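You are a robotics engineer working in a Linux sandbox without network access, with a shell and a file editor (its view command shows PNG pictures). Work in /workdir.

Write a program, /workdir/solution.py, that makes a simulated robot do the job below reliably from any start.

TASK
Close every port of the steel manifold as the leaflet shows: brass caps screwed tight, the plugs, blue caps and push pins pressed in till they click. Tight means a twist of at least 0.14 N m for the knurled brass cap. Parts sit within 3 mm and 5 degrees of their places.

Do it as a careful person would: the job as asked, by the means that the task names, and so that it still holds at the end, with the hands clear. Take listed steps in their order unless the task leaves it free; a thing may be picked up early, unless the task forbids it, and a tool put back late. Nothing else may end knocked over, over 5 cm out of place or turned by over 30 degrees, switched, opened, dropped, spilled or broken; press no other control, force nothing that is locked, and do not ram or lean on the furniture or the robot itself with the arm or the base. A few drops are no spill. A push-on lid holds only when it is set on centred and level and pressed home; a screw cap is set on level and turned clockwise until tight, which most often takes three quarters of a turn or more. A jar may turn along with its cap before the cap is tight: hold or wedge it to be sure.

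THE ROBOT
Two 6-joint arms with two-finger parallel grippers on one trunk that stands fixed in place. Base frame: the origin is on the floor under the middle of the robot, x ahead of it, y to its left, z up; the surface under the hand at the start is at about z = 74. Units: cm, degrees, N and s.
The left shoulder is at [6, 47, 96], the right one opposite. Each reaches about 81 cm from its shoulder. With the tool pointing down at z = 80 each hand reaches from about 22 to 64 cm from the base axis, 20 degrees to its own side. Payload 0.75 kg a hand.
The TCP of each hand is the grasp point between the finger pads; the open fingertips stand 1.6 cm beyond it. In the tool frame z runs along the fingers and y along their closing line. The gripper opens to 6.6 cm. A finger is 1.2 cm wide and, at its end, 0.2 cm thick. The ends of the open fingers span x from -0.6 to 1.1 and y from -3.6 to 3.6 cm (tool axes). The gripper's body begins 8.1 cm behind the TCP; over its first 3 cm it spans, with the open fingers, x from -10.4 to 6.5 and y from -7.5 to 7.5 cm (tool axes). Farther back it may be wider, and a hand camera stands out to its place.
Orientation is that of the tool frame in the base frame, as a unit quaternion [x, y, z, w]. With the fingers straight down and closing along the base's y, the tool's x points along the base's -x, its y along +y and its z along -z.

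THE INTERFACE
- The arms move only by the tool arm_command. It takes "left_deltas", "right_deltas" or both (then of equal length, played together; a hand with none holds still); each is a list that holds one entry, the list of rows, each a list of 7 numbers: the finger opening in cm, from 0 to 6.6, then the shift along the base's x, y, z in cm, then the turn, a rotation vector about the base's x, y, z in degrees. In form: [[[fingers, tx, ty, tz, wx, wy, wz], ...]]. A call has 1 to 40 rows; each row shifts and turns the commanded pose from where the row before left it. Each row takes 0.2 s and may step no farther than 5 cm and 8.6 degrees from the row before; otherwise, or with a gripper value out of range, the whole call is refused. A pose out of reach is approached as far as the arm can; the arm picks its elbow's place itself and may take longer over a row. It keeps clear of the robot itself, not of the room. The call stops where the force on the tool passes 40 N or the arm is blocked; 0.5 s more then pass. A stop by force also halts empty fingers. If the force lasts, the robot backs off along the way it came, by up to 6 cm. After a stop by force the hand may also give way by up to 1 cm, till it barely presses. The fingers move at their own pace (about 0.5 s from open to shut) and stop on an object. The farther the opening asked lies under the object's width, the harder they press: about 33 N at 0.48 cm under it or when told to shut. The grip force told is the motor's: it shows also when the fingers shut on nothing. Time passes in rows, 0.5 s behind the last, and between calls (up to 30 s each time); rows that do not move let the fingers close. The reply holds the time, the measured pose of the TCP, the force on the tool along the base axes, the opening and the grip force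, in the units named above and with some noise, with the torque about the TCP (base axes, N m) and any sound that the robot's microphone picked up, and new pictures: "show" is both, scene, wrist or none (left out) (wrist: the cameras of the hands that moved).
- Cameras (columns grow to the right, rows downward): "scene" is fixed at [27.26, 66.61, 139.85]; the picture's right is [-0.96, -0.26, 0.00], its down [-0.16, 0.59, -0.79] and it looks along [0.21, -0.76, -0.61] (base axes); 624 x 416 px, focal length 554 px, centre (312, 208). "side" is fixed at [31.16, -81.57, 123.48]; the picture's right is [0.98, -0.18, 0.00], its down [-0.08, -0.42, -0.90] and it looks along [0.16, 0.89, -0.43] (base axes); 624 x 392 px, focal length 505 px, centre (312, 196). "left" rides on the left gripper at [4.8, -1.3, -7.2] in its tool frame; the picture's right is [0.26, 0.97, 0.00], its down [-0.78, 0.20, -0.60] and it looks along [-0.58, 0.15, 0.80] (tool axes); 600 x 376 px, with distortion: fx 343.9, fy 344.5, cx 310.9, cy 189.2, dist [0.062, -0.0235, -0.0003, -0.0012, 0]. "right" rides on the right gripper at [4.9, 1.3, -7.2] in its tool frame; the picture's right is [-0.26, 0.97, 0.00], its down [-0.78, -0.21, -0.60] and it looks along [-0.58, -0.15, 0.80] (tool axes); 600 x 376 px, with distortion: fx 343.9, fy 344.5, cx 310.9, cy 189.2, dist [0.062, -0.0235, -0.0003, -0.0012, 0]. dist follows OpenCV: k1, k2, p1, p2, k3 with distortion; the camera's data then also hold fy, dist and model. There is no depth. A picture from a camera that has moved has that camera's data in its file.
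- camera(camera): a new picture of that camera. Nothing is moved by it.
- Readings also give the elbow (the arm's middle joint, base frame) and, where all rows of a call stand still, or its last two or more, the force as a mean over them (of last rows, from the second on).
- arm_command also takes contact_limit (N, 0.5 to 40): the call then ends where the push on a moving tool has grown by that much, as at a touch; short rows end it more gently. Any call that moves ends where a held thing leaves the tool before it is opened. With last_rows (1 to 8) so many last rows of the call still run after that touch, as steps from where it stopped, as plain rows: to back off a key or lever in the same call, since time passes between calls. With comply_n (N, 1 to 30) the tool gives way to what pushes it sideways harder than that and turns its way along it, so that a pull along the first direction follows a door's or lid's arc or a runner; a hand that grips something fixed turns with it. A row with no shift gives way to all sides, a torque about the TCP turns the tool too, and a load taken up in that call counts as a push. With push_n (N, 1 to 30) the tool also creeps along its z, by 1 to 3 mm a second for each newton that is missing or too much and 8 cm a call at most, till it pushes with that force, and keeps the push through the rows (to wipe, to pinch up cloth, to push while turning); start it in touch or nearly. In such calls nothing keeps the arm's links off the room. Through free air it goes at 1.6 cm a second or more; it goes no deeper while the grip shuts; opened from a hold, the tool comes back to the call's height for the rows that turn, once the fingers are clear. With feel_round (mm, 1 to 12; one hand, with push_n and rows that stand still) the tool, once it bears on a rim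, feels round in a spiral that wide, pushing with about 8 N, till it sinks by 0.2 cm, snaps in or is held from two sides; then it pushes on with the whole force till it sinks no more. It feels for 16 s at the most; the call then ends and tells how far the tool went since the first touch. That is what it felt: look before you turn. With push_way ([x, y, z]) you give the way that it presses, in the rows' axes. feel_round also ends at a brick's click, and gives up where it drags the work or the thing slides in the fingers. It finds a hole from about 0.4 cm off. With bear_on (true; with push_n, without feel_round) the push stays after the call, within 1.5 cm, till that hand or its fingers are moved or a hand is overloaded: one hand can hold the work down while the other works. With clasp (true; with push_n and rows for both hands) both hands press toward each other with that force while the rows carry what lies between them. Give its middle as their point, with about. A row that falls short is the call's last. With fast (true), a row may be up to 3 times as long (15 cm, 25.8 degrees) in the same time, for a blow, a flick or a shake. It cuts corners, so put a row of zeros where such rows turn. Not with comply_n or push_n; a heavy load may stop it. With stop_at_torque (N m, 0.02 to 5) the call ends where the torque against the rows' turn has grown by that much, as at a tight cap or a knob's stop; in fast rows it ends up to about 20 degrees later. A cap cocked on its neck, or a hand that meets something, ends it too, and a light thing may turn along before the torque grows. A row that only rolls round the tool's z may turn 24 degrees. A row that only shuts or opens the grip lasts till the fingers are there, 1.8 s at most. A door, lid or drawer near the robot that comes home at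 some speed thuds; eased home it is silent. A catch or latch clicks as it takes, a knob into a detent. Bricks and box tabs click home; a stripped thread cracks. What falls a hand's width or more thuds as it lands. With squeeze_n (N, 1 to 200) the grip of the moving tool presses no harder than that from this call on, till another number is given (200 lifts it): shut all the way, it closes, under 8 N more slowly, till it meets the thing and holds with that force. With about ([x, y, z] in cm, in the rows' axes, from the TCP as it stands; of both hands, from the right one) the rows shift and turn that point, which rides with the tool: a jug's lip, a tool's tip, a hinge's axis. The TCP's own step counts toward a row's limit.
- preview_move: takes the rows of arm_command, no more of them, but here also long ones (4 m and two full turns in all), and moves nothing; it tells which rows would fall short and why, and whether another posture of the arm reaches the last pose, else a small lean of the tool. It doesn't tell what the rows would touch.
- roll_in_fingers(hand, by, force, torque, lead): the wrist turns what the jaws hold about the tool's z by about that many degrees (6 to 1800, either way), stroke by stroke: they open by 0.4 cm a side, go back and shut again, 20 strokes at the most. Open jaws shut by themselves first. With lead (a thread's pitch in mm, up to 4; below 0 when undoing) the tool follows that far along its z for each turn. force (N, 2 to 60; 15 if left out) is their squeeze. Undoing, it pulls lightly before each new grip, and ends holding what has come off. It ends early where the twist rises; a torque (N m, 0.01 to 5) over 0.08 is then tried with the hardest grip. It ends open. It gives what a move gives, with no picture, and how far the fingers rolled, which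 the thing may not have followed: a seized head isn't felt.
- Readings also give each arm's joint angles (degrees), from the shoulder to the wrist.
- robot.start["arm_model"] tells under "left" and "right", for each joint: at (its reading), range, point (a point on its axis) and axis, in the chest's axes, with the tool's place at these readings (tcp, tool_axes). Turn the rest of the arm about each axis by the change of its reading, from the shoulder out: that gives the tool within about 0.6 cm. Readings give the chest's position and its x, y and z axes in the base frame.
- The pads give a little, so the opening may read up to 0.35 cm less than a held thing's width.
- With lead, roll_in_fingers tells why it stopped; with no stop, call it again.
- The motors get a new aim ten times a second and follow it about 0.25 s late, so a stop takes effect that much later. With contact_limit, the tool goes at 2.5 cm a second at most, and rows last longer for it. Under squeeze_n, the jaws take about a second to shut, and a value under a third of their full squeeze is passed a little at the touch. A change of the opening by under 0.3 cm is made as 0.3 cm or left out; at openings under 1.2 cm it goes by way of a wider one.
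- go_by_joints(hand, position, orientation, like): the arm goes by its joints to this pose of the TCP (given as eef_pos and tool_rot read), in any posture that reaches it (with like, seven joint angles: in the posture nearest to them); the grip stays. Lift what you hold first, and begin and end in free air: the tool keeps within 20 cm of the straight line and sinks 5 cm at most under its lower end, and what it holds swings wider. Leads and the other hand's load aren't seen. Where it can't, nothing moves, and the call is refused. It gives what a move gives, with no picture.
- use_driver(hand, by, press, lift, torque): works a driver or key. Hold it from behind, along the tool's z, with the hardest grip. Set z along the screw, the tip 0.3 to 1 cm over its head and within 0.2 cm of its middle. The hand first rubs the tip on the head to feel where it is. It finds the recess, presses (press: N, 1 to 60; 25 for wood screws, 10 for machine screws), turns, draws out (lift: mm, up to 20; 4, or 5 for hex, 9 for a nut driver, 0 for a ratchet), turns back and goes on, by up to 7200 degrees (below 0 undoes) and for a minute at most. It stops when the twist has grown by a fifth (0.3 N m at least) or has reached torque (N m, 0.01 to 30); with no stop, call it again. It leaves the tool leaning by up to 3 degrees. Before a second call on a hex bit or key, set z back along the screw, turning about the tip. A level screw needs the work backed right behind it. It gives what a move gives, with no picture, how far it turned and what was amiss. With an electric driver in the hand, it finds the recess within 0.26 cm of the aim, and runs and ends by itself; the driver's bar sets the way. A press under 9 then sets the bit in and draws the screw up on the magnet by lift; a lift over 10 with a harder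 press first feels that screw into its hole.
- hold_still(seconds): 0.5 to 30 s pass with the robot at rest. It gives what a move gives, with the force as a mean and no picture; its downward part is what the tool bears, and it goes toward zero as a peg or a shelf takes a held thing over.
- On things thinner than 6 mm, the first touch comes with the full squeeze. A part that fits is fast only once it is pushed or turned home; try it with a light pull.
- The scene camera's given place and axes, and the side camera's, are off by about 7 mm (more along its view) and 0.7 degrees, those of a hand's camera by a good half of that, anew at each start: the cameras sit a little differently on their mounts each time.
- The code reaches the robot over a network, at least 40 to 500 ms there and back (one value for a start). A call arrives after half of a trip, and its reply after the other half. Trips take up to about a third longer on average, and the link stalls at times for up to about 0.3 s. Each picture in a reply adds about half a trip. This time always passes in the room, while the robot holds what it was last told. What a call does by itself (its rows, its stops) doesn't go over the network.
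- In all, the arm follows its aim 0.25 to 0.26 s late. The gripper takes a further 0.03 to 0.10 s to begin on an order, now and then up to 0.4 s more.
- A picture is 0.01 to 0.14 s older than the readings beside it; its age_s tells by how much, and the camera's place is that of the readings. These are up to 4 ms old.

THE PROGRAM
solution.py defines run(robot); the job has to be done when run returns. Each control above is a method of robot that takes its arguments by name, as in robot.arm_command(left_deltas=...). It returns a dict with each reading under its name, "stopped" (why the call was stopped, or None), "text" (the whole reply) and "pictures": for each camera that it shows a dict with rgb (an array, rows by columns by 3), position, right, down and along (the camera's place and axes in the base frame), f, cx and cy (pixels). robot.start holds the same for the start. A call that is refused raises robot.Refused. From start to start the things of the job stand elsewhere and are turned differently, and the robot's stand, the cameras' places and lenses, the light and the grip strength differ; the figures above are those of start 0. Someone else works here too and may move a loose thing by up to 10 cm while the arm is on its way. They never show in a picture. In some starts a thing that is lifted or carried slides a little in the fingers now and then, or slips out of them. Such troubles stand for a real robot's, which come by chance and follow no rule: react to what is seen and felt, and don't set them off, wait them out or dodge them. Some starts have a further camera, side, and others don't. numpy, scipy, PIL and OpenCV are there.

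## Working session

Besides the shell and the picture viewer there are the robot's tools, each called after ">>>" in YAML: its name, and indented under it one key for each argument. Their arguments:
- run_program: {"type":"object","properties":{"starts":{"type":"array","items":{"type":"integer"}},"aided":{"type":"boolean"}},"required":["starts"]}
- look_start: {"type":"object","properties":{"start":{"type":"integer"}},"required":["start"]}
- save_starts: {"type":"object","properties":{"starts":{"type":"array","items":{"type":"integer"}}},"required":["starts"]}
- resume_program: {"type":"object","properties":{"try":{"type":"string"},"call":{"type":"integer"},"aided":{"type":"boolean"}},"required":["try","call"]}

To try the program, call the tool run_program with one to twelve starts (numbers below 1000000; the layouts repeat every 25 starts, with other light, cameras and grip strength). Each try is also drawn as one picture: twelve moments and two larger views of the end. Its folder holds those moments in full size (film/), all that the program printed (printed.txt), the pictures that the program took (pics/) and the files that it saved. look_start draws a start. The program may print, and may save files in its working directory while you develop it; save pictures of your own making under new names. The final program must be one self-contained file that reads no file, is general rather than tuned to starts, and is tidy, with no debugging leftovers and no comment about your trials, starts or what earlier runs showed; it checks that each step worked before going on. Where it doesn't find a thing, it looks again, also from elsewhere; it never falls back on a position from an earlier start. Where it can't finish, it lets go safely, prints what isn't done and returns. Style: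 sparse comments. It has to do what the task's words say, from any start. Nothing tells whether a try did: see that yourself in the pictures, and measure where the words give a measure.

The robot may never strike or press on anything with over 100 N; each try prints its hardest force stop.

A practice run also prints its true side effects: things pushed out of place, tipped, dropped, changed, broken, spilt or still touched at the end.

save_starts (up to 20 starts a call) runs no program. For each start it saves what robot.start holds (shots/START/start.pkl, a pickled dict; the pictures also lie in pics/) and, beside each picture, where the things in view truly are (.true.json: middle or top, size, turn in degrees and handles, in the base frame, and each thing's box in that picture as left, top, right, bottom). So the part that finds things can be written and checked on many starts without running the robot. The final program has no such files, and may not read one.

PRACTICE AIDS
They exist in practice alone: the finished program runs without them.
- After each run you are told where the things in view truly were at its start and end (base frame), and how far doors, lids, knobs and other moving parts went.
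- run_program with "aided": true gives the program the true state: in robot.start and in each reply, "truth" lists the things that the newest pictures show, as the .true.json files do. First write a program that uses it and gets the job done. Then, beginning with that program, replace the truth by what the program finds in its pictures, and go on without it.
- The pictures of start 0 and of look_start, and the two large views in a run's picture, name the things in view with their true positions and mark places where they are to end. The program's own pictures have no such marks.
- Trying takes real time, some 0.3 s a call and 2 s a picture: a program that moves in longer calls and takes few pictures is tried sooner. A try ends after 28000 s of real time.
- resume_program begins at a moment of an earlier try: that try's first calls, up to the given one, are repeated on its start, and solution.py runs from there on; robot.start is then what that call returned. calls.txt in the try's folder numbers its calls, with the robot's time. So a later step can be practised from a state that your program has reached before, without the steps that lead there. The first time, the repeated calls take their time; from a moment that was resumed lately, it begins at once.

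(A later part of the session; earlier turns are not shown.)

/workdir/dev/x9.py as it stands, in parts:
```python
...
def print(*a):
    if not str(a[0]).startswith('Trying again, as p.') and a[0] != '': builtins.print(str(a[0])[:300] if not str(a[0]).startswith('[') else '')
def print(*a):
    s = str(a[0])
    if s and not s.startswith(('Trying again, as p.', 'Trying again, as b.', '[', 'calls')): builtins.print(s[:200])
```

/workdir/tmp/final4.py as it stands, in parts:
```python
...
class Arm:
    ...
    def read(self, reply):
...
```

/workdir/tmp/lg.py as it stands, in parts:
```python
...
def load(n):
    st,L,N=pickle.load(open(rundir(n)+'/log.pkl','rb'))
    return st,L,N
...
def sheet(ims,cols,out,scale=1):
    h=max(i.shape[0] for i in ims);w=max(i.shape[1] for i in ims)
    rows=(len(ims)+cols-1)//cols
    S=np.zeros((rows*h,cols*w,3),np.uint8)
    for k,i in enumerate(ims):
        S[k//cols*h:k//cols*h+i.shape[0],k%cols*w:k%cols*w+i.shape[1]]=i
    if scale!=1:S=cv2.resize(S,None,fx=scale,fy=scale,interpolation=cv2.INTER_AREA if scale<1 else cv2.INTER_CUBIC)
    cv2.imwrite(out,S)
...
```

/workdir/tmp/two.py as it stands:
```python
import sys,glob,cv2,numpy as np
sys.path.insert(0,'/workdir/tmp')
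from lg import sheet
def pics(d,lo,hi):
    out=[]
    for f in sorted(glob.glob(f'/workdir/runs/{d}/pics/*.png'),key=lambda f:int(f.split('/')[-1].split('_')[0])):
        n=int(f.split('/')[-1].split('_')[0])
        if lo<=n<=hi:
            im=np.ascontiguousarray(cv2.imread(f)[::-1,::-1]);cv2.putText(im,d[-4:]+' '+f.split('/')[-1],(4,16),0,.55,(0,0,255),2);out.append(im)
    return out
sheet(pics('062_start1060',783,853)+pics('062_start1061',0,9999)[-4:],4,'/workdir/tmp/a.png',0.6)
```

>>> resume_program:
  try: "062_start1065"
  call: 435
  aided: true

```text
start 1065: the program ran to its end; ended at 1118 s after 125 calls; force stops 0; side effects: none; picture: runs/064_start1065/film.png
truly, at the start (base frame, cm): valve face cover middle [57.3, 18.9, 74.7], turned -64.0 degrees; large port plug middle [67.5, -16.9, 75.3], turned -81.0 degrees; large port plug middle [65.0, -22.3, 75.3], turned -75.0 degrees; small port plug middle [55.9, -17.5, 75.3], turned -68.0 degrees; small port plug middle [43.1, -11.0, 75.3], turned -84.0 degrees; small port plug middle [60.9, -34.2, 75.3], turned -55.0 degrees; thread cap middle [46.6, -19.0, 74.8], turned -102.0 degrees; thread cap middle [48.7, -29.5, 74.8], turned -82.0 degrees; knurled brass cap middle [41.9, 10.7, 74.9], turned -87.0 degrees; knurled brass cap middle [54.2, 28.9, 74.9], turned -88.0 degrees; push pin middle [67.2, 21.2, 76.2], turned -93.0 degrees; push pin middle [66.9, 16.8, 76.2], turned -93.0 degrees; steel manifold middle [55.7, 1.0, 77.3], turned -90.0 degrees
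truly, at the end (base frame, cm): valve face cover middle [57.3, 18.9, 74.7], turned -64.0 degrees; large port plug middle [67.5, -16.9, 75.3], turned -81.0 degrees; large port plug middle [65.0, -22.3, 75.3], turned -75.0 degrees; small port plug middle [55.9, -17.5, 75.3], turned -68.0 degrees; small port plug middle [43.1, -11.0, 75.3], turned -84.0 degrees; small port plug middle [60.9, -34.2, 75.3], turned -55.0 degrees; thread cap middle [46.6, -19.0, 74.8], turned -102.0 degrees; thread cap middle [48.7, -29.5, 74.8], turned -82.0 degrees; knurled brass cap middle [52.5, 10.6, 80.2], turned -35.0 degrees; knurled brass cap middle [52.5, -8.6, 80.2], turned -100.0 degrees; push pin middle [67.2, 21.2, 76.2], turned -93.0 degrees; push pin middle [66.9, 16.8, 76.2], turned -93.0 degrees; steel manifold middle [55.7, 1.0, 77.3], turned -90.0 degrees; leaflet middle [82.1, -0.5, 87.3], turned -86.0 degrees; push pin holder middle [67.1, 19.0, 75.3], turned -93.0 degrees; penetrating oil can middle [87.7, -35.0, 82.1], turned -80.0 degrees
right 2.42 21.7 None
0.14 [(3.6, False, 11.9, 0.08), (0.0, True, 1.4, -0.24)] None
0.14 [(3.6, False, 11.3, 0.11), (0.0, True, 0.8, -0.25)] None
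0.17 [(3.6, False, 11.8, 0.05), (0.0, True, 1.4, -0.21)] None
0.17 [(3.6, False, 11.2, 0.14), (0.0, True, 1.3, -0.22)] None
0.2 [(3.6, False, 11.7, 0.13), (0.0, False, 11.5, 0.27)] None
0.2 [(3.6, False, 11.4, 0.1), (0.0, False, 11.4, 0.22)] None
0.24 [(3.6, False, 11.6, 0.07), (0.0, False, 11.8, 0.13)] None
0.24 [(3.6, False, 11.2, 0.08), (0.0, False, 11.3, 0.21)] None
```

```bash
cd /workdir && cp tmp/final4.py solution.py && cmp solution.py tmp/final4.py && echo restored
```

```text
restored
```

```bash
cd /workdir && cmp solution.py tmp/final4.py && echo same
```

```text
same
```

>>> run_program:
  starts: [1072,1073,1074,1075,1076,1077,1078,1079,1080,1081,1082,1083]

```text
start 1072: the program ran to its end; ended at 1838 s after 877 calls; force stops 0; side effects: none; picture: runs/065_start1072/film.png
truly, at the start (base frame, cm): valve face cover middle [51.8, 19.7, 74.7], turned -105.0 degrees; large port plug middle [63.2, -14.8, 75.3], turned -70.0 degrees; large port plug middle [72.2, -21.8, 75.3], turned -110.0 degrees; small port plug middle [51.6, -14.6, 75.3], turned -101.0 degrees; small port plug middle [57.7, -15.7, 75.3], turned -80.0 degrees; small port plug middle [53.3, -29.9, 75.3], turned -73.0 degrees; thread cap middle [40.0, -16.1, 74.8], turned -107.0 degrees; thread cap middle [49.0, -24.1, 74.8], turned -117.0 degrees; knurled brass cap middle [42.0, 14.0, 74.9], turned -81.0 degrees; knurled brass cap middle [55.8, 31.3, 74.9], turned -112.0 degrees; push pin middle [63.9, 30.0, 76.2], turned -82.0 degrees; push pin middle [64.5, 25.6, 76.2], turned -82.0 degrees; steel manifold middle [55.7, 1.0, 77.3], turned -90.0 degrees; push pin holder middle [64.2, 27.8, 75.3], turned -82.0 degrees
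truly, at the end (base frame, cm): valve face cover middle [58.7, 1.0, 79.2], turned -90.0 degrees; large port plug middle [58.7, 10.8, 78.7], turned -42.0 degrees; large port plug middle [58.7, -8.8, 78.7], turned -69.0 degrees; small port plug middle [52.5, 1.0, 78.7], turned -101.0 degrees; small port plug middle [52.5, 4.6, 78.7], turned -84.0 degrees; small port plug middle [52.5, -2.6, 78.7], turned -52.0 degrees; thread cap middle [58.7, 7.0, 80.2], turned -83.0 degrees; thread cap middle [58.7, -5.0, 80.2], turned 165.0 degrees; knurled brass cap middle [52.5, 10.6, 80.2], turned -32.0 degrees; knurled brass cap middle [52.5, -8.6, 80.2], turned -127.0 degrees; push pin middle [58.7, -1.2, 79.6], turned -56.0 degrees; push pin middle [58.7, 3.2, 79.5], turned -99.0 degrees; push pin holder middle [64.3, 27.8, 75.3], turned -84.0 degrees
The brass cap on M1 holds against 0.22 N m.
The brass cap on M2 holds against 0.24 N m.
Trying again, as the blue cap is not seen where it was.
Every port is closed.

start 1073: the program ran to its end; ended at 1711 s after 954 calls; force stops 0; side effects: none; picture: runs/065_start1073/film.png
truly, at the start (base frame, cm): valve face cover middle [56.9, 23.5, 74.7], turned -83.0 degrees; large port plug middle [63.9, -15.6, 75.3], turned -82.0 degrees; large port plug middle [64.3, -26.2, 75.3], turned -92.0 degrees; small port plug middle [49.7, -15.1, 75.3], turned -87.0 degrees; small port plug middle [63.6, -20.5, 75.3], turned -106.0 degrees; small port plug middle [58.0, -24.3, 75.3], turned -110.0 degrees; thread cap middle [41.0, -16.7, 74.8], turned -102.0 degrees; thread cap middle [47.9, -21.9, 74.8], turned -121.0 degrees; knurled brass cap middle [46.1, 21.7, 74.9], turned -62.0 degrees; knurled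 brass cap middle [37.9, 26.7, 74.9], turned -52.0 degrees; push pin middle [64.9, 29.2, 76.2], turned -104.0 degrees; push pin middle [63.9, 24.9, 76.2], turned -104.0 degrees; steel manifold middle [55.7, 1.0, 77.3], turned -90.0 degrees; push pin holder middle [64.4, 27.1, 75.3], turned -104.0 degrees
truly, at the end (base frame, cm): valve face cover middle [58.7, 1.0, 79.2], turned -90.0 degrees; large port plug middle [58.7, -8.8, 78.7], turned -75.0 degrees; large port plug middle [58.7, 10.8, 78.7], turned -48.0 degrees; small port plug middle [52.5, -2.6, 78.7], turned -80.0 degrees; small port plug middle [52.5, 4.6, 78.7], turned -80.0 degrees; small port plug middle [52.5, 1.0, 78.7], turned -85.0 degrees; thread cap middle [58.7, 7.0, 80.2], turned -128.0 degrees; thread cap middle [58.7, -5.0, 80.2], turned 171.0 degrees; knurled brass cap middle [52.5, 10.6, 80.2], turned -23.0 degrees; knurled brass cap middle [52.5, -8.6, 80.2], turned -142.0 degrees; push pin middle [58.7, 3.2, 79.6], turned -122.0 degrees; push pin middle [58.7, -1.2, 79.6], turned -165.0 degrees; push pin holder middle [64.3, 27.1, 75.3], turned -104.0 degrees
The brass cap on M1 holds against 0.21 N m.
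Trying again, as the brass cap is not seen where it was.
The brass cap on M2 holds against 0.24 N m.
Trying again, as the cover does not lie flat.
Trying again, as the left arm has no room for the cover.
Every port is closed.

start 1074: the program ran to its end; ended at 1480 s after 839 calls; force stops 0; side effects: none; picture: runs/065_start1074/film.png
truly, at the start (base frame, cm): valve face cover middle [52.1, 26.4, 74.7], turned -66.0 degrees; large port plug middle [64.5, -16.3, 75.3], turned -86.0 degrees; large port plug middle [66.4, -21.6, 75.3], turned -56.0 degrees; small port plug middle [52.1, -19.0, 75.3], turned -78.0 degrees; small port plug middle [47.3, -17.3, 75.3], turned -95.0 degrees; small port plug middle [49.7, -23.3, 75.3], turned -79.0 degrees; thread cap middle [41.3, -11.6, 74.8], turned -73.0 degrees; thread cap middle [35.0, -11.0, 74.8], turned -62.0 degrees; knurled brass cap middle [44.7, 12.9, 74.9], turned -105.0 degrees; knurled brass cap middle [40.6, 19.0, 74.9], turned -66.0 degrees; push pin middle [66.3, 25.1, 76.2], turned -99.0 degrees; push pin middle [65.6, 20.7, 76.2], turned -99.0 degrees; steel manifold middle [55.7, 1.0, 77.3], turned -90.0 degrees
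truly, at the end (base frame, cm): valve face cover middle [58.7, 1.0, 79.2], turned -90.0 degrees; large port plug middle [58.7, -8.8, 78.8], turned -79.0 degrees; large port plug middle [58.7, 10.8, 78.7], turned -13.0 degrees; small port plug middle [52.5, 1.0, 78.7], turned -56.0 degrees; small port plug middle [52.5, -2.6, 78.7], turned -80.0 degrees; small port plug middle [52.5, 4.6, 78.7], turned -140.0 degrees; thread cap middle [58.7, -5.0, 80.2], turned -146.0 degrees; thread cap middle [58.7, 7.0, 80.2], turned -45.0 degrees; knurled brass cap middle [52.5, -8.6, 80.2], turned -93.0 degrees; knurled brass cap middle [52.5, 10.6, 80.2], turned -23.0 degrees; push pin middle [58.7, -1.2, 79.6], turned -98.0 degrees; push pin middle [58.7, 3.2, 79.6], turned -117.0 degrees
The brass cap on M1 holds against 0.19 N m.
The brass cap on M2 holds against 0.21 N m.
Every port is closed.

start 1075: the program ran to its end; ended at 1782 s after 935 calls; force stops 0; side effects: none; picture: runs/065_start1075/film.png
truly, at the start (base frame, cm): valve face cover middle [59.0, 23.6, 74.7], turned -94.0 degrees; large port plug middle [68.7, -9.1, 75.3], turned -77.0 degrees; large port plug middle [68.7, -19.7, 75.3], turned -106.0 degrees; small port plug middle [54.7, -17.3, 75.3], turned -106.0 degrees; small port plug middle [60.0, -24.0, 75.3], turned -63.0 degrees; small port plug middle [58.0, -33.4, 75.3], turned -85.0 degrees; thread cap middle [41.6, -13.2, 74.8], turned -110.0 degrees; thread cap middle [49.0, -28.6, 74.8], turned -75.0 degrees; knurled brass cap middle [35.6, 11.0, 74.9], turned -79.0 degrees; knurled brass cap middle [48.2, 23.0, 74.9], turned -63.0 degrees; push pin middle [67.0, 28.2, 76.2], turned -80.0 degrees; push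 pin middle [67.8, 23.9, 76.2], turned -80.0 degrees; push pin holder middle [67.4, 26.0, 75.3], turned -80.0 degrees; steel manifold middle [55.7, 1.0, 77.3], turned -90.0 degrees
truly, at the end (base frame, cm): valve face cover middle [58.7, 1.0, 79.2], turned -90.0 degrees; large port plug middle [58.7, -8.8, 78.7], turned -4.0 degrees; large port plug middle [58.7, 10.8, 78.7], turned -101.0 degrees; small port plug middle [52.5, 1.0, 78.7], turned -92.0 degrees; small port plug middle [52.5, 4.6, 78.7], turned 0.0 degrees; small port plug middle [52.5, -2.6, 78.7], turned -52.0 degrees; thread cap middle [58.7, 7.0, 80.2], turned -93.0 degrees; thread cap middle [58.7, -5.0, 80.2], turned -144.0 degrees; knurled brass cap middle [52.5, -8.6, 80.2], turned -58.0 degrees; knurled brass cap middle [52.5, 10.6, 80.2], turned -26.0 degrees; push pin middle [58.7, -1.2, 79.6], turned -76.0 degrees; push pin middle [58.7, 3.2, 79.5], turned -101.0 degrees
The brass cap on M1 holds against 0.20 N m.
The brass cap on M2 holds against 0.24 N m.
Trying again, as the cover does not lie flat.
Every port is closed.

start 1076: the program ran to its end; ended at 1580 s after 933 calls; force stops 0; side effects: none; picture: runs/065_start1076/film.png
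truly, at the start (base frame, cm): valve face cover middle [50.7, 22.8, 74.7], turned -104.0 degrees; large port plug middle [72.1, -17.2, 75.3], turned -63.0 degrees; large port plug middle [64.3, -26.7, 75.3], turned -114.0 degrees; small port plug middle [50.6, -22.2, 75.3], turned -104.0 degrees; small port plug middle [56.8, -25.6, 75.3], turned -113.0 degrees; small port plug middle [56.0, -31.2, 75.3], turned -92.0 degrees; thread cap middle [41.9, -12.1, 74.8], turned -61.0 degrees; thread cap middle [48.1, -27.5, 74.8], turned -64.0 degrees; knurled brass cap middle [46.1, 14.4, 74.9], turned -109.0 degrees; knurled brass cap middle [44.1, 21.2, 74.9], turned -107.0 degrees; push pin middle [67.0, 12.2, 76.2], turned -92.0 degrees; push pin middle [66.8, 7.8, 76.2], turned -92.0 degrees; steel manifold middle [55.7, 1.0, 77.3], turned -90.0 degrees; push pin holder middle [66.9, 10.0, 75.3], turned -92.0 degrees
truly, at the end (base frame, cm): valve face cover middle [58.7, 1.0, 79.2], turned -90.0 degrees; large port plug middle [58.7, -8.8, 78.7], turned -16.0 degrees; large port plug middle [58.7, 10.8, 78.7], turned -57.0 degrees; small port plug middle [52.5, 4.6, 78.7], turned -164.0 degrees; small port plug middle [52.5, 1.0, 78.7], turned -119.0 degrees; small port plug middle [52.5, -2.6, 78.7], turned -57.0 degrees; thread cap middle [58.7, 7.0, 80.2], turned -46.0 degrees; thread cap middle [58.7, -5.0, 80.2], turned -146.0 degrees; knurled brass cap middle [52.5, 10.6, 80.2], turned -64.0 degrees; knurled brass cap middle [52.5, -8.6, 80.2], turned -116.0 degrees; push pin middle [58.7, -1.2, 79.6], turned -100.0 degrees; push pin middle [58.7, 3.2, 79.6], turned -97.0 degrees
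Trying again, as the brass cap is not seen where it was.
The brass cap on M1 holds against 0.23 N m.
The brass cap on M2 holds against 0.39 N m.
Trying again, as the left arm was stopped: stopped in row 7 (left hand): the held thing left the tool; the commanded pose is now the measured one.
Trying again, as the left arm has no room for the push pin.
Every port is closed.

start 1077: the program ran to its end; ended at 1900 s after 876 calls; force stops 0; side effects: none; picture: runs/065_start1077/film.png
truly, at the start (base frame, cm): valve face cover middle [54.1, 18.6, 74.7], turned -97.0 degrees; large port plug middle [68.3, -19.3, 75.3], turned -78.0 degrees; large port plug middle [62.4, -28.3, 75.3], turned -110.0 degrees; small port plug middle [56.0, -15.3, 75.3], turned -120.0 degrees; small port plug middle [67.6, -13.0, 75.3], turned -90.0 degrees; small port plug middle [46.9, -30.1, 75.3], turned -109.0 degrees; thread cap middle [49.0, -14.4, 74.8], turned -109.0 degrees; thread cap middle [61.0, -20.4, 74.8], turned -78.0 degrees; knurled brass cap middle [38.3, 16.2, 74.9], turned -83.0 degrees; knurled brass cap middle [49.0, 27.7, 74.9], turned -121.0 degrees; push pin middle [64.2, 27.7, 76.2], turned -89.0 degrees; push pin middle [64.3, 23.3, 76.2], turned -89.0 degrees; steel manifold middle [55.7, 1.0, 77.3], turned -90.0 degrees; push pin holder middle [64.2, 25.5, 75.3], turned -89.0 degrees
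truly, at the end (base frame, cm): valve face cover middle [58.7, 1.0, 79.2], turned -90.0 degrees; large port plug middle [58.7, -8.8, 78.7], turned -41.0 degrees; large port plug middle [58.7, 10.8, 78.7], turned -58.0 degrees; small port plug middle [52.5, 1.0, 78.7], turned -104.0 degrees; small port plug middle [52.5, -2.6, 78.7], turned -104.0 degrees; small port plug middle [52.5, 4.6, 78.7], turned 15.0 degrees; thread cap middle [58.7, 7.0, 80.2], turned -94.0 degrees; thread cap middle [58.7, -5.0, 80.2], turned -58.0 degrees; knurled brass cap middle [52.5, -8.6, 80.2], turned -72.0 degrees; knurled brass cap middle [52.5, 10.6, 80.2], turned -91.0 degrees; push pin middle [58.7, 3.2, 79.5], turned -115.0 degrees; push pin middle [58.7, -1.2, 79.6], turned -140.0 degrees; push pin holder middle [64.4, 25.4, 75.3], turned -91.0 degrees
The brass cap on M1 holds against 0.21 N m.
The brass cap on M2 holds against 0.31 N m.
Every port is closed.

start 1078: the program ran to its end; ended at 1881 s after 930 calls; force stops 0; side effects: none; picture: runs/065_start1078/film.png
truly, at the start (base frame, cm): valve face cover middle [51.8, 22.6, 74.7], turned -89.0 degrees; large port plug middle [65.9, -19.2, 75.3], turned -84.0 degrees; large port plug middle [63.8, -26.7, 75.3], turned -103.0 degrees; small port plug middle [43.4, -11.9, 75.3], turned -103.0 degrees; small port plug middle [58.2, -22.1, 75.3], turned -64.0 degrees; small port plug middle [58.4, -16.5, 75.3], turned -106.0 degrees; thread cap middle [42.6, -6.2, 74.8], turned -80.0 degrees; thread cap middle [46.4, -19.3, 74.8], turned -99.0 degrees; knurled brass cap middle [37.9, 11.7, 74.9], turned -65.0 degrees; knurled brass cap middle [44.4, 20.0, 74.9], turned -79.0 degrees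; push pin middle [66.2, 28.8, 76.2], turned -108.0 degrees; push pin middle [64.8, 24.6, 76.2], turned -108.0 degrees; steel manifold middle [55.7, 1.0, 77.3], turned -90.0 degrees
truly, at the end (base frame, cm): valve face cover middle [58.7, 1.0, 79.2], turned -90.0 degrees; large port plug middle [58.7, -8.8, 78.7], turned -59.0 degrees; large port plug middle [58.7, 10.8, 78.7], turned -54.0 degrees; small port plug middle [52.5, -2.6, 78.7], turned -98.0 degrees; small port plug middle [52.5, 1.0, 78.7], turned -43.0 degrees; thread cap middle [58.7, 7.0, 80.2], turned -72.0 degrees; thread cap middle [58.7, -5.0, 80.2], turned 1.0 degrees; knurled brass cap middle [52.5, 10.6, 80.2], turned -10.0 degrees; knurled brass cap middle [52.5, -8.6, 80.2], turned -74.0 degrees; push pin middle [58.7, 3.2, 79.6], turned -161.0 degrees; push pin middle [58.7, -1.2, 79.6], turned -166.0 degrees; push pin holder middle [65.5, 26.5, 75.3], turned -108.0 degrees
The brass cap on M1 holds against 0.27 N m.
Trying again, as the left arm was stopped: stopped in row 2 (left hand): the held thing left the tool; the commanded pose is now the measured one.
Trying again, as the left arm was stopped: stopped in row 4 (left hand): the held thing left the tool; the commanded pose is now the measured one.
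The brass cap on M2 holds against 0.22 N m.
Trying again, as the left arm has no room for the cover.
Every port is closed.

start 1079: the program ran to its end; ended at 1869 s after 1059 calls; force stops 0; side effects: none; picture: runs/065_start1079/film.png
truly, at the start (base frame, cm): valve face cover middle [56.1, 19.8, 74.7], turned -101.0 degrees; large port plug middle [66.8, -17.9, 75.3], turned -107.0 degrees; large port plug middle [65.8, -26.9, 75.3], turned -118.0 degrees; small port plug middle [44.8, -9.9, 75.3], turned -91.0 degrees; small port plug middle [46.1, -22.4, 75.3], turned -77.0 degrees; small port plug middle [52.2, -18.1, 75.3], turned -107.0 degrees; thread cap middle [39.7, -18.4, 74.8], turned -104.0 degrees; thread cap middle [38.3, -23.3, 74.8], turned -99.0 degrees; knurled brass cap middle [37.9, 12.0, 74.9], turned -90.0 degrees; knurled brass cap middle [50.1, 27.6, 74.9], turned -72.0 degrees; push pin middle [65.1, 23.7, 76.2], turned -114.0 degrees; push pin middle [63.3, 19.7, 76.2], turned -114.0 degrees; push pin holder middle [64.2, 21.7, 75.3], turned -114.0 degrees; steel manifold middle [55.7, 1.0, 77.3], turned -90.0 degrees; leaflet middle [79.9, 9.3, 87.3], turned -91.0 degrees
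truly, at the end (base frame, cm): valve face cover middle [58.7, 1.0, 79.2], turned -90.0 degrees; large port plug middle [58.7, -8.8, 78.7], turned -85.0 degrees; large port plug middle [58.7, 10.8, 78.7], turned -67.0 degrees; small port plug middle [52.5, -2.6, 78.7], turned -85.0 degrees; small port plug middle [52.5, 4.6, 78.7], turned 32.0 degrees; small port plug middle [52.5, 1.0, 78.7], turned -97.0 degrees; thread cap middle [58.7, -5.0, 80.2], turned 0.0 degrees; thread cap middle [58.7, 7.0, 80.2], turned -71.0 degrees; knurled brass cap middle [52.5, 10.6, 80.2], turned -36.0 degrees; knurled brass cap middle [52.5, -8.6, 80.2], turned -85.0 degrees; push pin middle [58.7, 3.2, 79.5], turned -139.0 degrees; push pin middle [58.7, -1.2, 79.6], turned -165.0 degrees
The brass cap on M1 holds against 0.16 N m.
The brass cap on M2 holds against 0.28 N m.
Trying again, as the cover does not lie flat.
Trying again, as the right arm has no room for the cover.
Trying again, as the right arm has no room for the cover.
Every port is closed.

start 1080: the program ran to its end; ended at 1620 s after 945 calls; force stops 0; side effects: none; picture: runs/065_start1080/film.png
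truly, at the start (base frame, cm): valve face cover middle [55.8, 24.7, 74.7], turned -88.0 degrees; large port plug middle [63.2, -14.4, 75.3], turned -77.0 degrees; large port plug middle [62.8, -29.3, 75.3], turned -94.0 degrees; small port plug middle [53.6, -17.1, 75.3], turned -68.0 degrees; small port plug middle [42.7, -24.9, 75.3], turned -128.0 degrees; small port plug middle [55.1, -31.4, 75.3], turned -100.0 degrees; thread cap middle [45.2, -9.2, 74.8], turned -71.0 degrees; thread cap middle [49.7, -29.6, 74.8], turned -90.0 degrees; knurled brass cap middle [44.3, 21.1, 74.9], turned -114.0 degrees; knurled brass cap middle [48.6, 26.6, 74.9], turned -54.0 degrees; push pin middle [71.5, 26.4, 76.2], turned -89.0 degrees; push pin middle [71.6, 22.0, 76.2], turned -89.0 degrees; steel manifold middle [55.7, 1.0, 77.3], turned -90.0 degrees; push pin holder middle [71.5, 24.2, 75.3], turned -89.0 degrees
truly, at the end (base frame, cm): valve face cover middle [58.6, 1.0, 79.2], turned -90.0 degrees; large port plug middle [58.7, -8.8, 78.7], turned -76.0 degrees; large port plug middle [58.7, 10.8, 78.7], turned -43.0 degrees; small port plug middle [52.5, 1.0, 78.7], turned -56.0 degrees; small port plug middle [52.5, 4.6, 78.7], turned -8.0 degrees; small port plug middle [52.5, -2.6, 78.7], turned -76.0 degrees; thread cap middle [58.7, 7.0, 80.2], turned -53.0 degrees; thread cap middle [58.7, -5.0, 80.2], turned 16.0 degrees; knurled brass cap middle [52.5, -8.6, 80.2], turned -111.0 degrees; knurled brass cap middle [52.5, 10.6, 80.2], turned -22.0 degrees; push pin middle [58.7, -1.2, 79.6], turned -119.0 degrees; push pin middle [58.7, 3.2, 79.6], turned -112.0 degrees
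The brass cap on M1 holds against 0.23 N m.
The brass cap on M2 holds against 0.33 N m.
Trying again, as the red plug sticks short of home.
Every port is closed.

start 1081: the program ran to its end; ended at 1410 s after 843 calls; force stops 0; side effects: none; picture: runs/065_start1081/film.png
truly, at the start (base frame, cm): valve face cover middle [55.3, 21.2, 74.7], turned -72.0 degrees; large port plug middle [65.5, -16.4, 75.3], turned -98.0 degrees; large port plug middle [67.8, -25.0, 75.3], turned -96.0 degrees; small port plug middle [49.6, -16.8, 75.3], turned -96.0 degrees; small port plug middle [57.3, -19.3, 75.3], turned -113.0 degrees; small port plug middle [68.1, -29.9, 75.3], turned -58.0 degrees; thread cap middle [37.0, -7.9, 74.8], turned -92.0 degrees; thread cap middle [36.2, -15.5, 74.8], turned -94.0 degrees; knurled brass cap middle [38.3, 15.3, 74.9], turned -55.0 degrees; knurled brass cap middle [39.9, 26.2, 74.9], turned -55.0 degrees; push pin middle [64.2, 21.3, 76.2], turned -94.0 degrees; push pin middle [64.0, 16.9, 76.2], turned -94.0 degrees; steel manifold middle [55.7, 1.0, 77.3], turned -90.0 degrees; push pin holder middle [64.1, 19.1, 75.3], turned -94.0 degrees
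truly, at the end (base frame, cm): valve face cover middle [58.7, 1.0, 79.2], turned -90.0 degrees; large port plug middle [58.7, -8.8, 78.7], turned -84.0 degrees; large port plug middle [58.7, 10.8, 78.7], turned -57.0 degrees; small port plug middle [52.5, -2.6, 78.7], turned -79.0 degrees; small port plug middle [52.5, 1.0, 78.7], turned -99.0 degrees; small port plug middle [52.5, 4.6, 78.7], turned -28.0 degrees; thread cap middle [58.7, 7.0, 80.2], turned -78.0 degrees; thread cap middle [58.7, -5.0, 80.2], turned 164.0 degrees; knurled brass cap middle [52.5, 10.6, 80.2], turned -3.0 degrees; knurled brass cap middle [52.5, -8.6, 80.2], turned -52.0 degrees; push pin middle [58.7, -1.2, 79.6], turned -98.0 degrees; push pin middle [58.7, 3.2, 79.6], turned -102.0 degrees
The brass cap on M1 holds against 0.26 N m.
The brass cap on M2 holds against 0.27 N m.
Every port is closed.

start 1082: the program ran to its end; ended at 1457 s after 873 calls; force stops 0; side effects: none; picture: runs/065_start1082/film.png
truly, at the start (base frame, cm): valve face cover middle [58.7, 26.8, 74.7], turned -88.0 degrees; large port plug middle [65.2, -15.1, 75.3], turned -113.0 degrees; large port plug middle [62.7, -21.3, 75.3], turned -104.0 degrees; small port plug middle [43.0, -7.4, 75.3], turned -84.0 degrees; small port plug middle [54.6, -23.3, 75.3], turned -93.0 degrees; small port plug middle [48.6, -21.2, 75.3], turned -118.0 degrees; thread cap middle [44.7, -16.5, 74.8], turned -109.0 degrees; thread cap middle [46.0, -27.5, 74.8], turned -99.0 degrees; knurled brass cap middle [46.1, 20.2, 74.9], turned -87.0 degrees; knurled brass cap middle [50.6, 30.2, 74.9], turned -107.0 degrees; push pin middle [68.1, 25.5, 76.2], turned -93.0 degrees; push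 pin middle [67.9, 21.1, 76.2], turned -93.0 degrees; steel manifold middle [55.7, 1.0, 77.3], turned -90.0 degrees; push pin holder middle [68.0, 23.3, 75.3], turned -93.0 degrees
truly, at the end (base frame, cm): valve face cover middle [58.7, 1.0, 79.2], turned -90.0 degrees; large port plug middle [58.7, -8.8, 78.7], turned -104.0 degrees; large port plug middle [58.7, 10.8, 78.7], turned -60.0 degrees; small port plug middle [52.5, 4.6, 78.7], turned -83.0 degrees; small port plug middle [52.5, 1.0, 78.7], turned -75.0 degrees; small port plug middle [52.5, -2.6, 78.7], turned -104.0 degrees; thread cap middle [58.7, 7.0, 80.2], turned -85.0 degrees; thread cap middle [58.7, -5.0, 80.2], turned -176.0 degrees; knurled brass cap middle [52.5, 10.6, 80.2], turned -46.0 degrees; knurled brass cap middle [52.5, -8.6, 80.2], turned -179.0 degrees; push pin middle [58.7, -1.2, 79.6], turned -120.0 degrees; push pin middle [58.7, 3.2, 79.5], turned -120.0 degrees
The brass cap on M1 holds against 0.22 N m.
The brass cap on M2 holds against 0.20 N m.
Every port is closed.

start 1083: the program ran to its end; ended at 1804 s after 858 calls; force stops 0; side effects: none; picture: runs/065_start1083/film.png
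truly, at the start (base frame, cm): valve face cover middle [50.3, 26.2, 74.7], turned -122.0 degrees; large port plug middle [65.7, -12.2, 75.3], turned -80.0 degrees; large port plug middle [64.7, -29.9, 75.3], turned -110.0 degrees; small port plug middle [54.9, -15.5, 75.3], turned -127.0 degrees; small port plug middle [46.6, -19.8, 75.3], turned -55.0 degrees; small port plug middle [57.2, -27.1, 75.3], turned -91.0 degrees; thread cap middle [45.9, -12.0, 74.8], turned -125.0 degrees; thread cap middle [38.4, -19.9, 74.8], turned -55.0 degrees; knurled brass cap middle [36.9, 7.0, 74.9], turned -68.0 degrees; knurled brass cap middle [60.7, 30.8, 74.9], turned -124.0 degrees; push pin middle [70.9, 24.7, 76.2], turned -108.0 degrees; push pin middle [69.6, 20.5, 76.2], turned -108.0 degrees; steel manifold middle [55.7, 1.0, 77.3], turned -90.0 degrees; push pin holder middle [70.3, 22.6, 75.3], turned -108.0 degrees
truly, at the end (base frame, cm): valve face cover middle [58.7, 1.0, 79.2], turned -90.0 degrees; large port plug middle [58.7, -8.8, 78.7], turned -75.0 degrees; large port plug middle [58.7, 10.8, 78.7], turned -59.0 degrees; small port plug middle [52.5, 1.0, 78.7], turned -118.0 degrees; small port plug middle [52.5, 4.6, 78.7], turned -124.0 degrees; small port plug middle [52.5, -2.6, 78.7], turned -63.0 degrees; thread cap middle [58.7, 7.0, 80.2], turned -117.0 degrees; thread cap middle [58.7, -5.0, 80.2], turned 54.0 degrees; knurled brass cap middle [52.5, 10.6, 80.2], turned -9.0 degrees; knurled brass cap middle [52.5, -8.6, 80.2], turned -139.0 degrees; push pin middle [58.7, -1.2, 79.6], turned -132.0 degrees; push pin middle [58.7, 3.2, 79.5], turned -126.0 degrees
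The brass cap on M1 holds against 0.23 N m.
The brass cap on M2 holds against 0.24 N m.
Every port is closed.
```

```bash
cd /workdir && for s in 062_start1066 065_start1076 065_start1078; do echo $s; ls runs/$s/pics | grep png | sort -n | sed 's/.png//; s/_left/L/; s/_right/R/' | tr '\n' ' ' | cut -c1-620; echo; done; ls runs/065_start1078/pics | grep png | sort -n | tail -5
```

```text
062_start1066
000L 000R 000_scene 000_side 005L 006L 009L 012L 014L 017L 019L 022L 024L 027L 029L 032L 037R 038R 040R 043R 045R 048R 050R 053R 055R 058R 060R 063R 067L 071L 073L 076L 078L 088L 090L 093L 096L 099L 102L 105L 107L 109L 114L 118L 121L 123L 125L 266L 269L 273L 275L 277L 279L 283L 287L 289L 292L 301L 304R 308R 310R 312R 314R 318R 322R 324R 326R 328R 470R 475L 478L 480L 482L 484L 488L 492L 494L 496L 498L 513L 515L 518L 520L 522L 524L 528L 533L 535L 537L 539L 554L 557L 560L 562L 564L 566L 571L 575L 577L 579L 581L 596L 601R 604R 606R 608R 610R 614R 618R 620R 622R 631R 635L 638L 640L 642L 644L 648L 652L 654L 656L 658L 6

065_start1076
000L 000R 000_scene 000_side 005L 006L 008L 011L 013L 016L 018L 021L 023L 026L 028L 031L 036R 037R 039R 042R 044R 047R 049R 052R 054R 057R 059R 062R 066L 070L 072L 079L 081L 084L 087L 091L 094L 097L 100L 102L 104L 109L 113L 116L 118L 120L 261L 264L 268L 270L 272L 274L 278L 282L 285L 287L 296L 299R 303R 305R 307R 309R 313R 317R 319R 321R 323R 456R 460L 463L 465L 467L 469L 479L 482L 486L 490L 493L 496L 498L 500L 502L 506L 511L 513L 515L 517L 531L 533L 536L 538L 540L 542L 546L 550L 552L 554L 556L 572L 575L 580L 582L 585L 587L 589L 591L 595L 600L 602L 604L 606L 621L 624L 627L 629L 631L 633L 637L 642L 644L 646L 648L 6

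065_start1078
000L 000R 000_scene 000_side 005L 006L 009L 012L 014L 017L 019L 022L 024L 027L 030L 033L 038R 040R 042R 045R 048R 050R 053R 056R 058R 061R 064R 067R 071L 075L 077L 080L 082L 087L 092L 094L 096L 099L 243L 246L 249L 252L 254L 256L 260L 266L 269L 271L 273L 276L 279L 281L 283L 285L 289L 297L 299L 301L 303L 306L 309L 311L 313L 315L 319L 323L 325L 328L 337L 340R 344R 346R 348R 350R 354R 358R 360R 362R 364R 496R 500L 504L 506L 508L 510L 514L 521L 523L 525L 535L 537L 540L 542L 544L 546L 550L 554L 556L 558L 560L 575L 577L 580L 582L 584L 586L 590L 594L 596L 599L 601L 616L 619L 622L 624L 626L 628L 632L 637L 639L 641L 643L 6

975_right.png
977_right.png
979_right.png
981_right.png
996_right.png
```

```bash
cd /workdir && sed -i '$d' tmp/two.py && cat >> tmp/two.py <<'E'
sheet(pics('062_start1066',78,96)+pics('065_start1076',469,490)+pics('065_start1078',260,273)+pics('065_start1078',289,303)+pics('065_start1078',977,999),5,'/workdir/tmp/a.png',0.5)
E
python3 tmp/two.py
```

```text
(no output)
```

View /workdir/tmp/a.png

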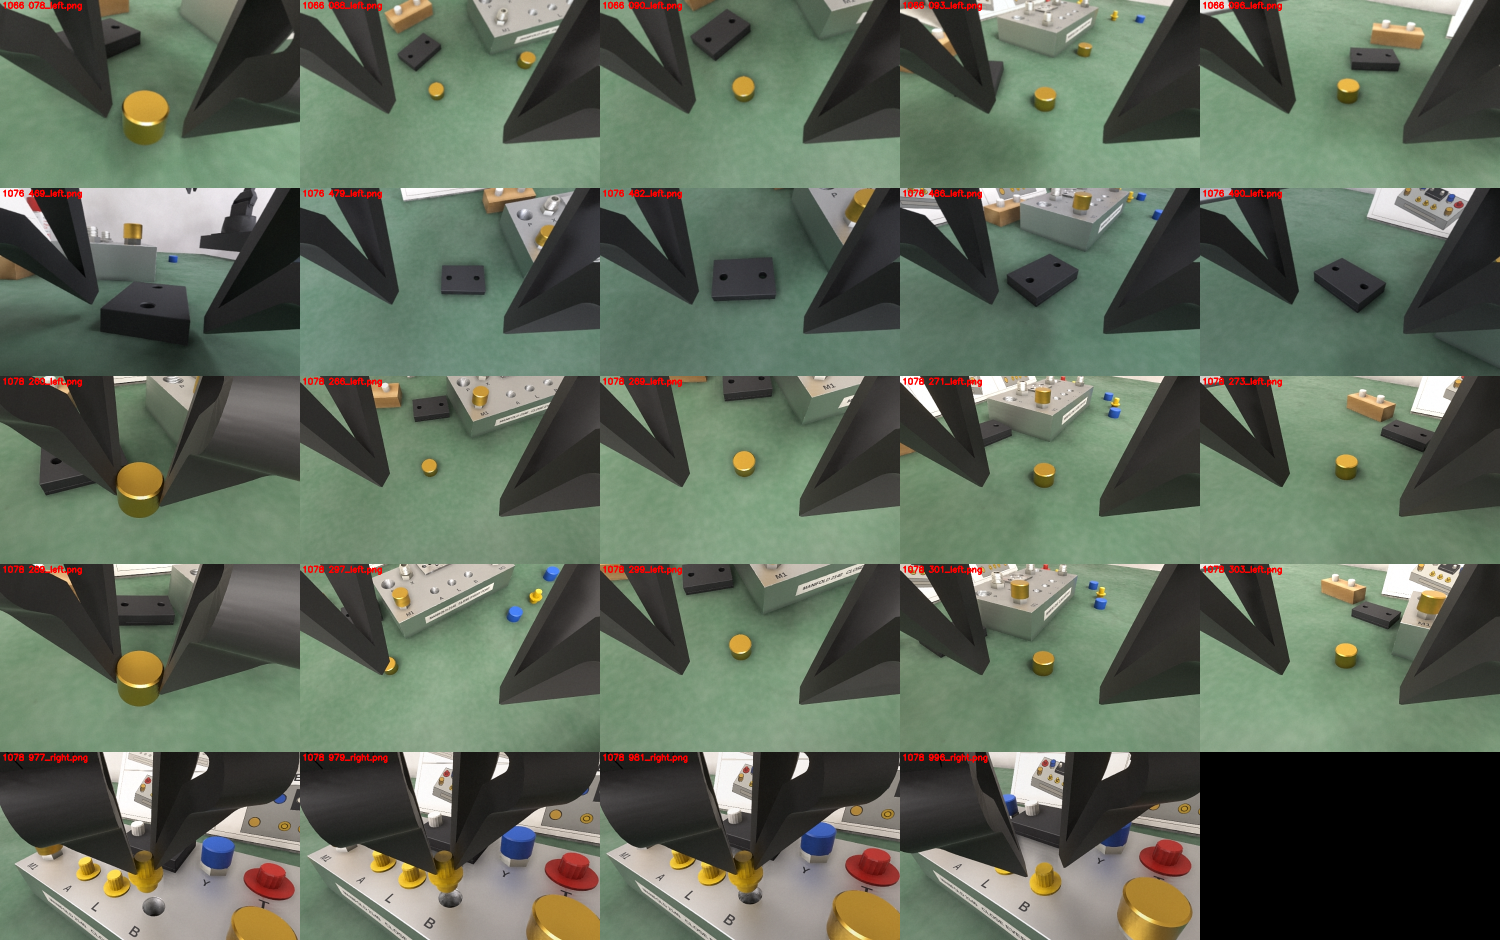

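```bash
cd /workdir && D="runs/059_start* runs/062_start* runs/065_start*"; for d in $D; do cmp -s $d/solution.py tmp/final4.py || echo "differs $d"; done; ls -d $D | wc -l; for k in "Every port is closed" "Not done" "left the tool\|slipped\|come off" "does not lie flat" "sticks short" "passed its limit"; do echo "$k: $(for d in $D; do c=$(grep -c "$k" $d/printed.txt); [ $c -gt 0 ] && echo -n "${d: -4}x$c "; done)"; done; cat $(for d in $D; do echo $d/printed.txt; done) | grep -v "holds against" | sed 's/stopped in row [0-9]*//' | cut -c1-110 | sort | uniq -c | sort -rn; python3 - <<'E'
t=[float(l.split()[1]) for l in open('/workdir/runs/065_start1079/calls.txt')]
print(' '.join(f"{i+1}:{t[i]-t[i-1]:.1f}" for i in range(215,285)))
E
ls runs/065_start1079/pics | grep png | sort -n | awk -F_ '$1+0>0{c++; n=$1+0; if(n-p>60) print "pics before", c-1, "prev", p, "next", n; p=n}'
```

```text
36
Every port is closed: 1048x1 1049x1 1050x1 1051x1 1052x1 1053x1 1054x1 1055x1 1056x1 1057x1 1058x1 1059x1 1060x1 1061x1 1062x1 1063x1 1064x1 1065x1 1066x1 1067x1 1068x1 1069x1 1070x1 1071x1 1072x1 1073x1 1074x1 1075x1 1076x1 1077x1 1078x1 1079x1 1080x1 1081x1 1082x1 1083x1 
Not done: 
left the tool\|slipped\|come off: 1054x1 1060x1 1066x1 1076x1 1078x2 
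does not lie flat: 1050x1 1053x1 1054x1 1068x1 1070x1 1073x1 1075x1 1079x1 
sticks short: 1060x1 1080x1 
passed its limit: 1052x2 1060x1 
     36 Every port is closed.
      8 Trying again, as the cover does not lie flat.
      6 Trying again, as the left arm was stopped:  (left hand): the held thing left the tool; the commanded pose is n
      6 Trying again, as the left arm has no room for the cover.
      6 Trying again, as the brass cap is not seen where it was.
      4 Trying again, as the red plug is not seen where it was.
      4 Trying again, as the push pin is not seen where it was.
      3 Trying again, as the right arm has no room for the cover.
      3 Trying again, as the left arm was stopped:  (left hand): the force on the tool passed its limit at 40 N (the r
      3 Trying again, as the cover is not seen where it was.
      2 Trying again, as the red plug sticks short of home.
      2 Trying again, as the left arm has no room for the push pin.
      1 Trying again, as the right arm has no room for the yellow plug.
      1 Trying again, as the blue cap is not seen where it was.
216:1.4 217:1.2 218:1.4 219:1.4 220:7.4 221:1.6 222:1.8 223:1.6 224:4.4 225:1.4 226:1.2 227:1.4 228:1.4 229:7.0 230:1.6 231:1.8 232:1.6 233:4.4 234:1.4 235:1.2 236:1.4 237:1.4 238:7.8 239:1.6 240:1.2 241:1.6 242:4.5 243:1.4 244:1.2 245:1.4 246:1.4 247:7.4 248:1.6 249:1.2 250:1.2 251:1.2 252:1.2 253:1.6 254:1.8 255:0.8 256:1.3 257:4.4 258:0.8 259:7.9 260:0.8 261:3.4 262:1.4 263:0.8 264:1.5 265:0.8 266:1.5 267:0.7 268:1.3 269:0.8 270:1.4 271:1.4 272:2.0 273:0.8 274:1.2 275:2.6 276:1.4 277:0.8 278:1.5 279:0.8 280:1.2 281:0.8 282:1.3 283:1.2 284:1.2 285:1.1
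pics before 34 prev 95 next 299
pics before 56 prev 363 next 495
```

```bash
cd /workdir && cp tmp/twist_test.py solution.py
```

```text
(no output)
```

>>> resume_program:
  try: "065_start1079"
  call: 250

```text
start 1079: the program ran to its end; ended at 772 s after 122 calls; force stops 0; side effects: none; picture: runs/066_start1079/film.png
truly, at the start (base frame, cm): valve face cover middle [56.1, 19.8, 74.7], turned -101.0 degrees; large port plug middle [66.8, -17.9, 75.3], turned -107.0 degrees; large port plug middle [65.8, -26.9, 75.3], turned -118.0 degrees; small port plug middle [44.8, -9.9, 75.3], turned -91.0 degrees; small port plug middle [46.1, -22.4, 75.3], turned -77.0 degrees; small port plug middle [52.2, -18.1, 75.3], turned -107.0 degrees; thread cap middle [39.7, -18.4, 74.8], turned -104.0 degrees; thread cap middle [38.3, -23.3, 74.8], turned -99.0 degrees; knurled brass cap middle [37.9, 12.0, 74.9], turned -90.0 degrees; knurled brass cap middle [50.1, 27.6, 74.9], turned -72.0 degrees; push pin middle [65.1, 23.7, 76.2], turned -114.0 degrees; push pin middle [63.3, 19.7, 76.2], turned -114.0 degrees; push pin holder middle [64.2, 21.7, 75.3], turned -114.0 degrees; steel manifold middle [55.7, 1.0, 77.3], turned -90.0 degrees; leaflet middle [79.9, 9.3, 87.3], turned -91.0 degrees
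truly, at the end (base frame, cm): valve face cover middle [56.1, 19.8, 74.7], turned -101.0 degrees; large port plug middle [66.8, -17.9, 75.3], turned -107.0 degrees; large port plug middle [65.8, -26.9, 75.3], turned -118.0 degrees; small port plug middle [44.8, -9.9, 75.3], turned -91.0 degrees; small port plug middle [46.1, -22.4, 75.3], turned -77.0 degrees; small port plug middle [52.2, -18.1, 75.3], turned -107.0 degrees; thread cap middle [39.7, -18.4, 74.8], turned -104.0 degrees; thread cap middle [38.3, -23.3, 74.8], turned -99.0 degrees; knurled brass cap middle [52.5, 10.6, 80.2], turned -36.0 degrees; knurled brass cap middle [50.1, 27.6, 74.9], turned -72.0 degrees; push pin middle [65.1, 23.7, 76.2], turned -114.0 degrees; push pin middle [63.3, 19.7, 76.2], turned -114.0 degrees; steel manifold middle [55.7, 1.0, 77.3], turned -90.0 degrees; push pin holder middle [64.2, 21.7, 75.3], turned -114.0 degrees; leaflet middle [79.9, 9.3, 87.3], turned -91.0 degrees
left 2.39 30.1 None
0.14 [(3.6, False, -11.3, 0.12), (0.0, True, -8.2, -0.27)] None
0.14 [(3.6, False, -11.4, 0.07), (0.0, False, -11.5, 0.3)] None
0.17 [(3.6, False, -11.4, 0.13), (0.0, False, -11.1, 0.23)] None
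0.17 [(3.6, False, -11.2, 0.09), (0.0, False, -11.1, 0.31)] None
0.2 [(3.6, False, -11.2, 0.1), (0.0, False, -11.4, 0.21)] None
0.2 [(3.6, False, -11.5, 0.12), (0.0, False, -11.0, 0.32)] None
0.24 [(3.6, False, -11.6, 0.1), (0.0, False, -11.1, 0.32)] None
0.24 [(3.6, False, -11.5, 0.1), (0.0, False, -11.5, 0.25)] None
```

```bash
cd /workdir && cp tmp/final4.py solution.py && cmp solution.py runs/065_start1083/solution.py && echo "restored, same as last run" && python3 -c "import ast;ast.parse(open('solution.py').read());print('parses')" && grep -nE "open\(|imread|imwrite|pickle|truth|say\(|TAG|np\.(load|save)" solution.py; head -20 solution.py; grep -n "#" solution.py
```

```text
restored, same as last run
parses
"""Closes every port of the steel manifold, in the order of its leaflet.

Units are cm, degrees and N. The hand cameras are tied to the fingers by the fingers' outline
and to the room by the manifold's edges; a Kalman filter learns from these how far each arm
truly is from its readings.
"""
from contextlib import suppress
from copy import copy
from functools import lru_cache, partial
from itertools import product

import cv2
import numpy as np
from scipy.spatial import ConvexHull
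from scipy.spatial.transform import Rotation

UP = np.array([0.0, 0.0, 1.0])
HANDS = ("left", "right")


25:# ---------------------------------------------------------------- geometry
104:# ---------------------------------------------------------------- the things
106:# The manifold's frame: origin in the middle of its top, x toward the leaflet.
224:# ---------------------------------------------------------------- the gripper
334:# ---------------------------------------------------------------- pictures
567:# ---------------------------------------------------------------- calibration
572:    # Per arm: joint offsets, sag, base shift and turn, tool shift and turn, what is left over.
638:# ---------------------------------------------------------------- an arm
809:# ---------------------------------------------------------------- finding the parts
976:# ---------------------------------------------------------------- planning
1088:        # Always by the same end, so that it is never turned round.
1384:# ---------------------------------------------------------------- the job
1386:# For the left arm, mirrored for the right: (place from the manifold's middle, tilt, swing).
1389:# For the left arm, mirrored for the right: (place, heading, tilt).
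1394:# Aims round a port: away from the shoulder, and sideways.
1396:# The open fingers' way back round a cap: (share of the swing, lift).
1412:    # ------------------------------------------------------------ getting about
1444:    # ------------------------------------------------------------ looking
1572:    # ------------------------------------------------------------ handling
1856:    # ------------------------------------------------------------ the steps
```

```bash
cd /workdir && f=$(ls shots/*/pics/*scene.true.json 2>/dev/null | head -1); [ -z "$f" ] && f=$(find shots start0 -name "*.true.json" | head -1); echo $f; python3 -c "
import json,sys
d=json.load(open('$f'))
d=d if isinstance(d,list) else d.get('things',d)
print([t for t in d if 'brass' in json.dumps(t)][:1])"; cat > tmp/undo_test.py <<'E'
import numpy as np
from scipy.spatial.transform import Rotation
def run(robot):
    r = robot.start
    hand = min(("left", "right"), key=lambda h: r[h + "_grip_width"] if r[h + "_gripper_force"] > 5 else 99)
    z = Rotation.from_quat(r[hand + "_tool_rot"]).as_matrix()[:, 2]
    print(hand, "tilt", np.degrees(np.arccos(-z[2])))
    def go(g, step, n, **k):
        rows = [[g, 0, 0, 0, *map(float, z * step)]] * n + [[g, 0, 0, 0, 0, 0, 0]] * 2
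        return robot.arm_command(**{hand + "_deltas": [rows]}, **k)
    def tq(r):
        return round(float(-np.array(r[hand + "_torque"]) @ z), 2)
    def cap():
        out = None
        for c in ("scene", hand):
            for t in robot.camera(camera=c).get("truth", []):
                if "brass" in str(t) and t.get("middle", [0, 0, 0])[2] > 79:
                    return {k: v for k, v in t.items() if "turn" in k or "yaw" in k}
        return out
    print(cap())
    for way in (-1, -1, -1, -1, -1, 1, 1, 1, 1, 1, 1, 1, 1):
        go(3.6, 0, 2)
        free = tq(go(3.6, -way * 2, 6))
        go(0, 0, 5)
        ts = [tq(go(0, way, 3)) for _ in range(4)]
        go(3.6, 0, 3)
        print(way, free, ts, cap())
E
cp tmp/undo_test.py solution.py
```

```text
shots/0/pics/000_scene.true.json
[{'name': 'knurled brass cap', 'centre': [35.6, 11.0, 74.9], 'size': [2.5, 2.5, 1.8], 'yaw': -79.0, 'tilt': 0, 'foot_top_z': [74.0, 75.8], 'box': [352, 304, 369, 324]}]
```

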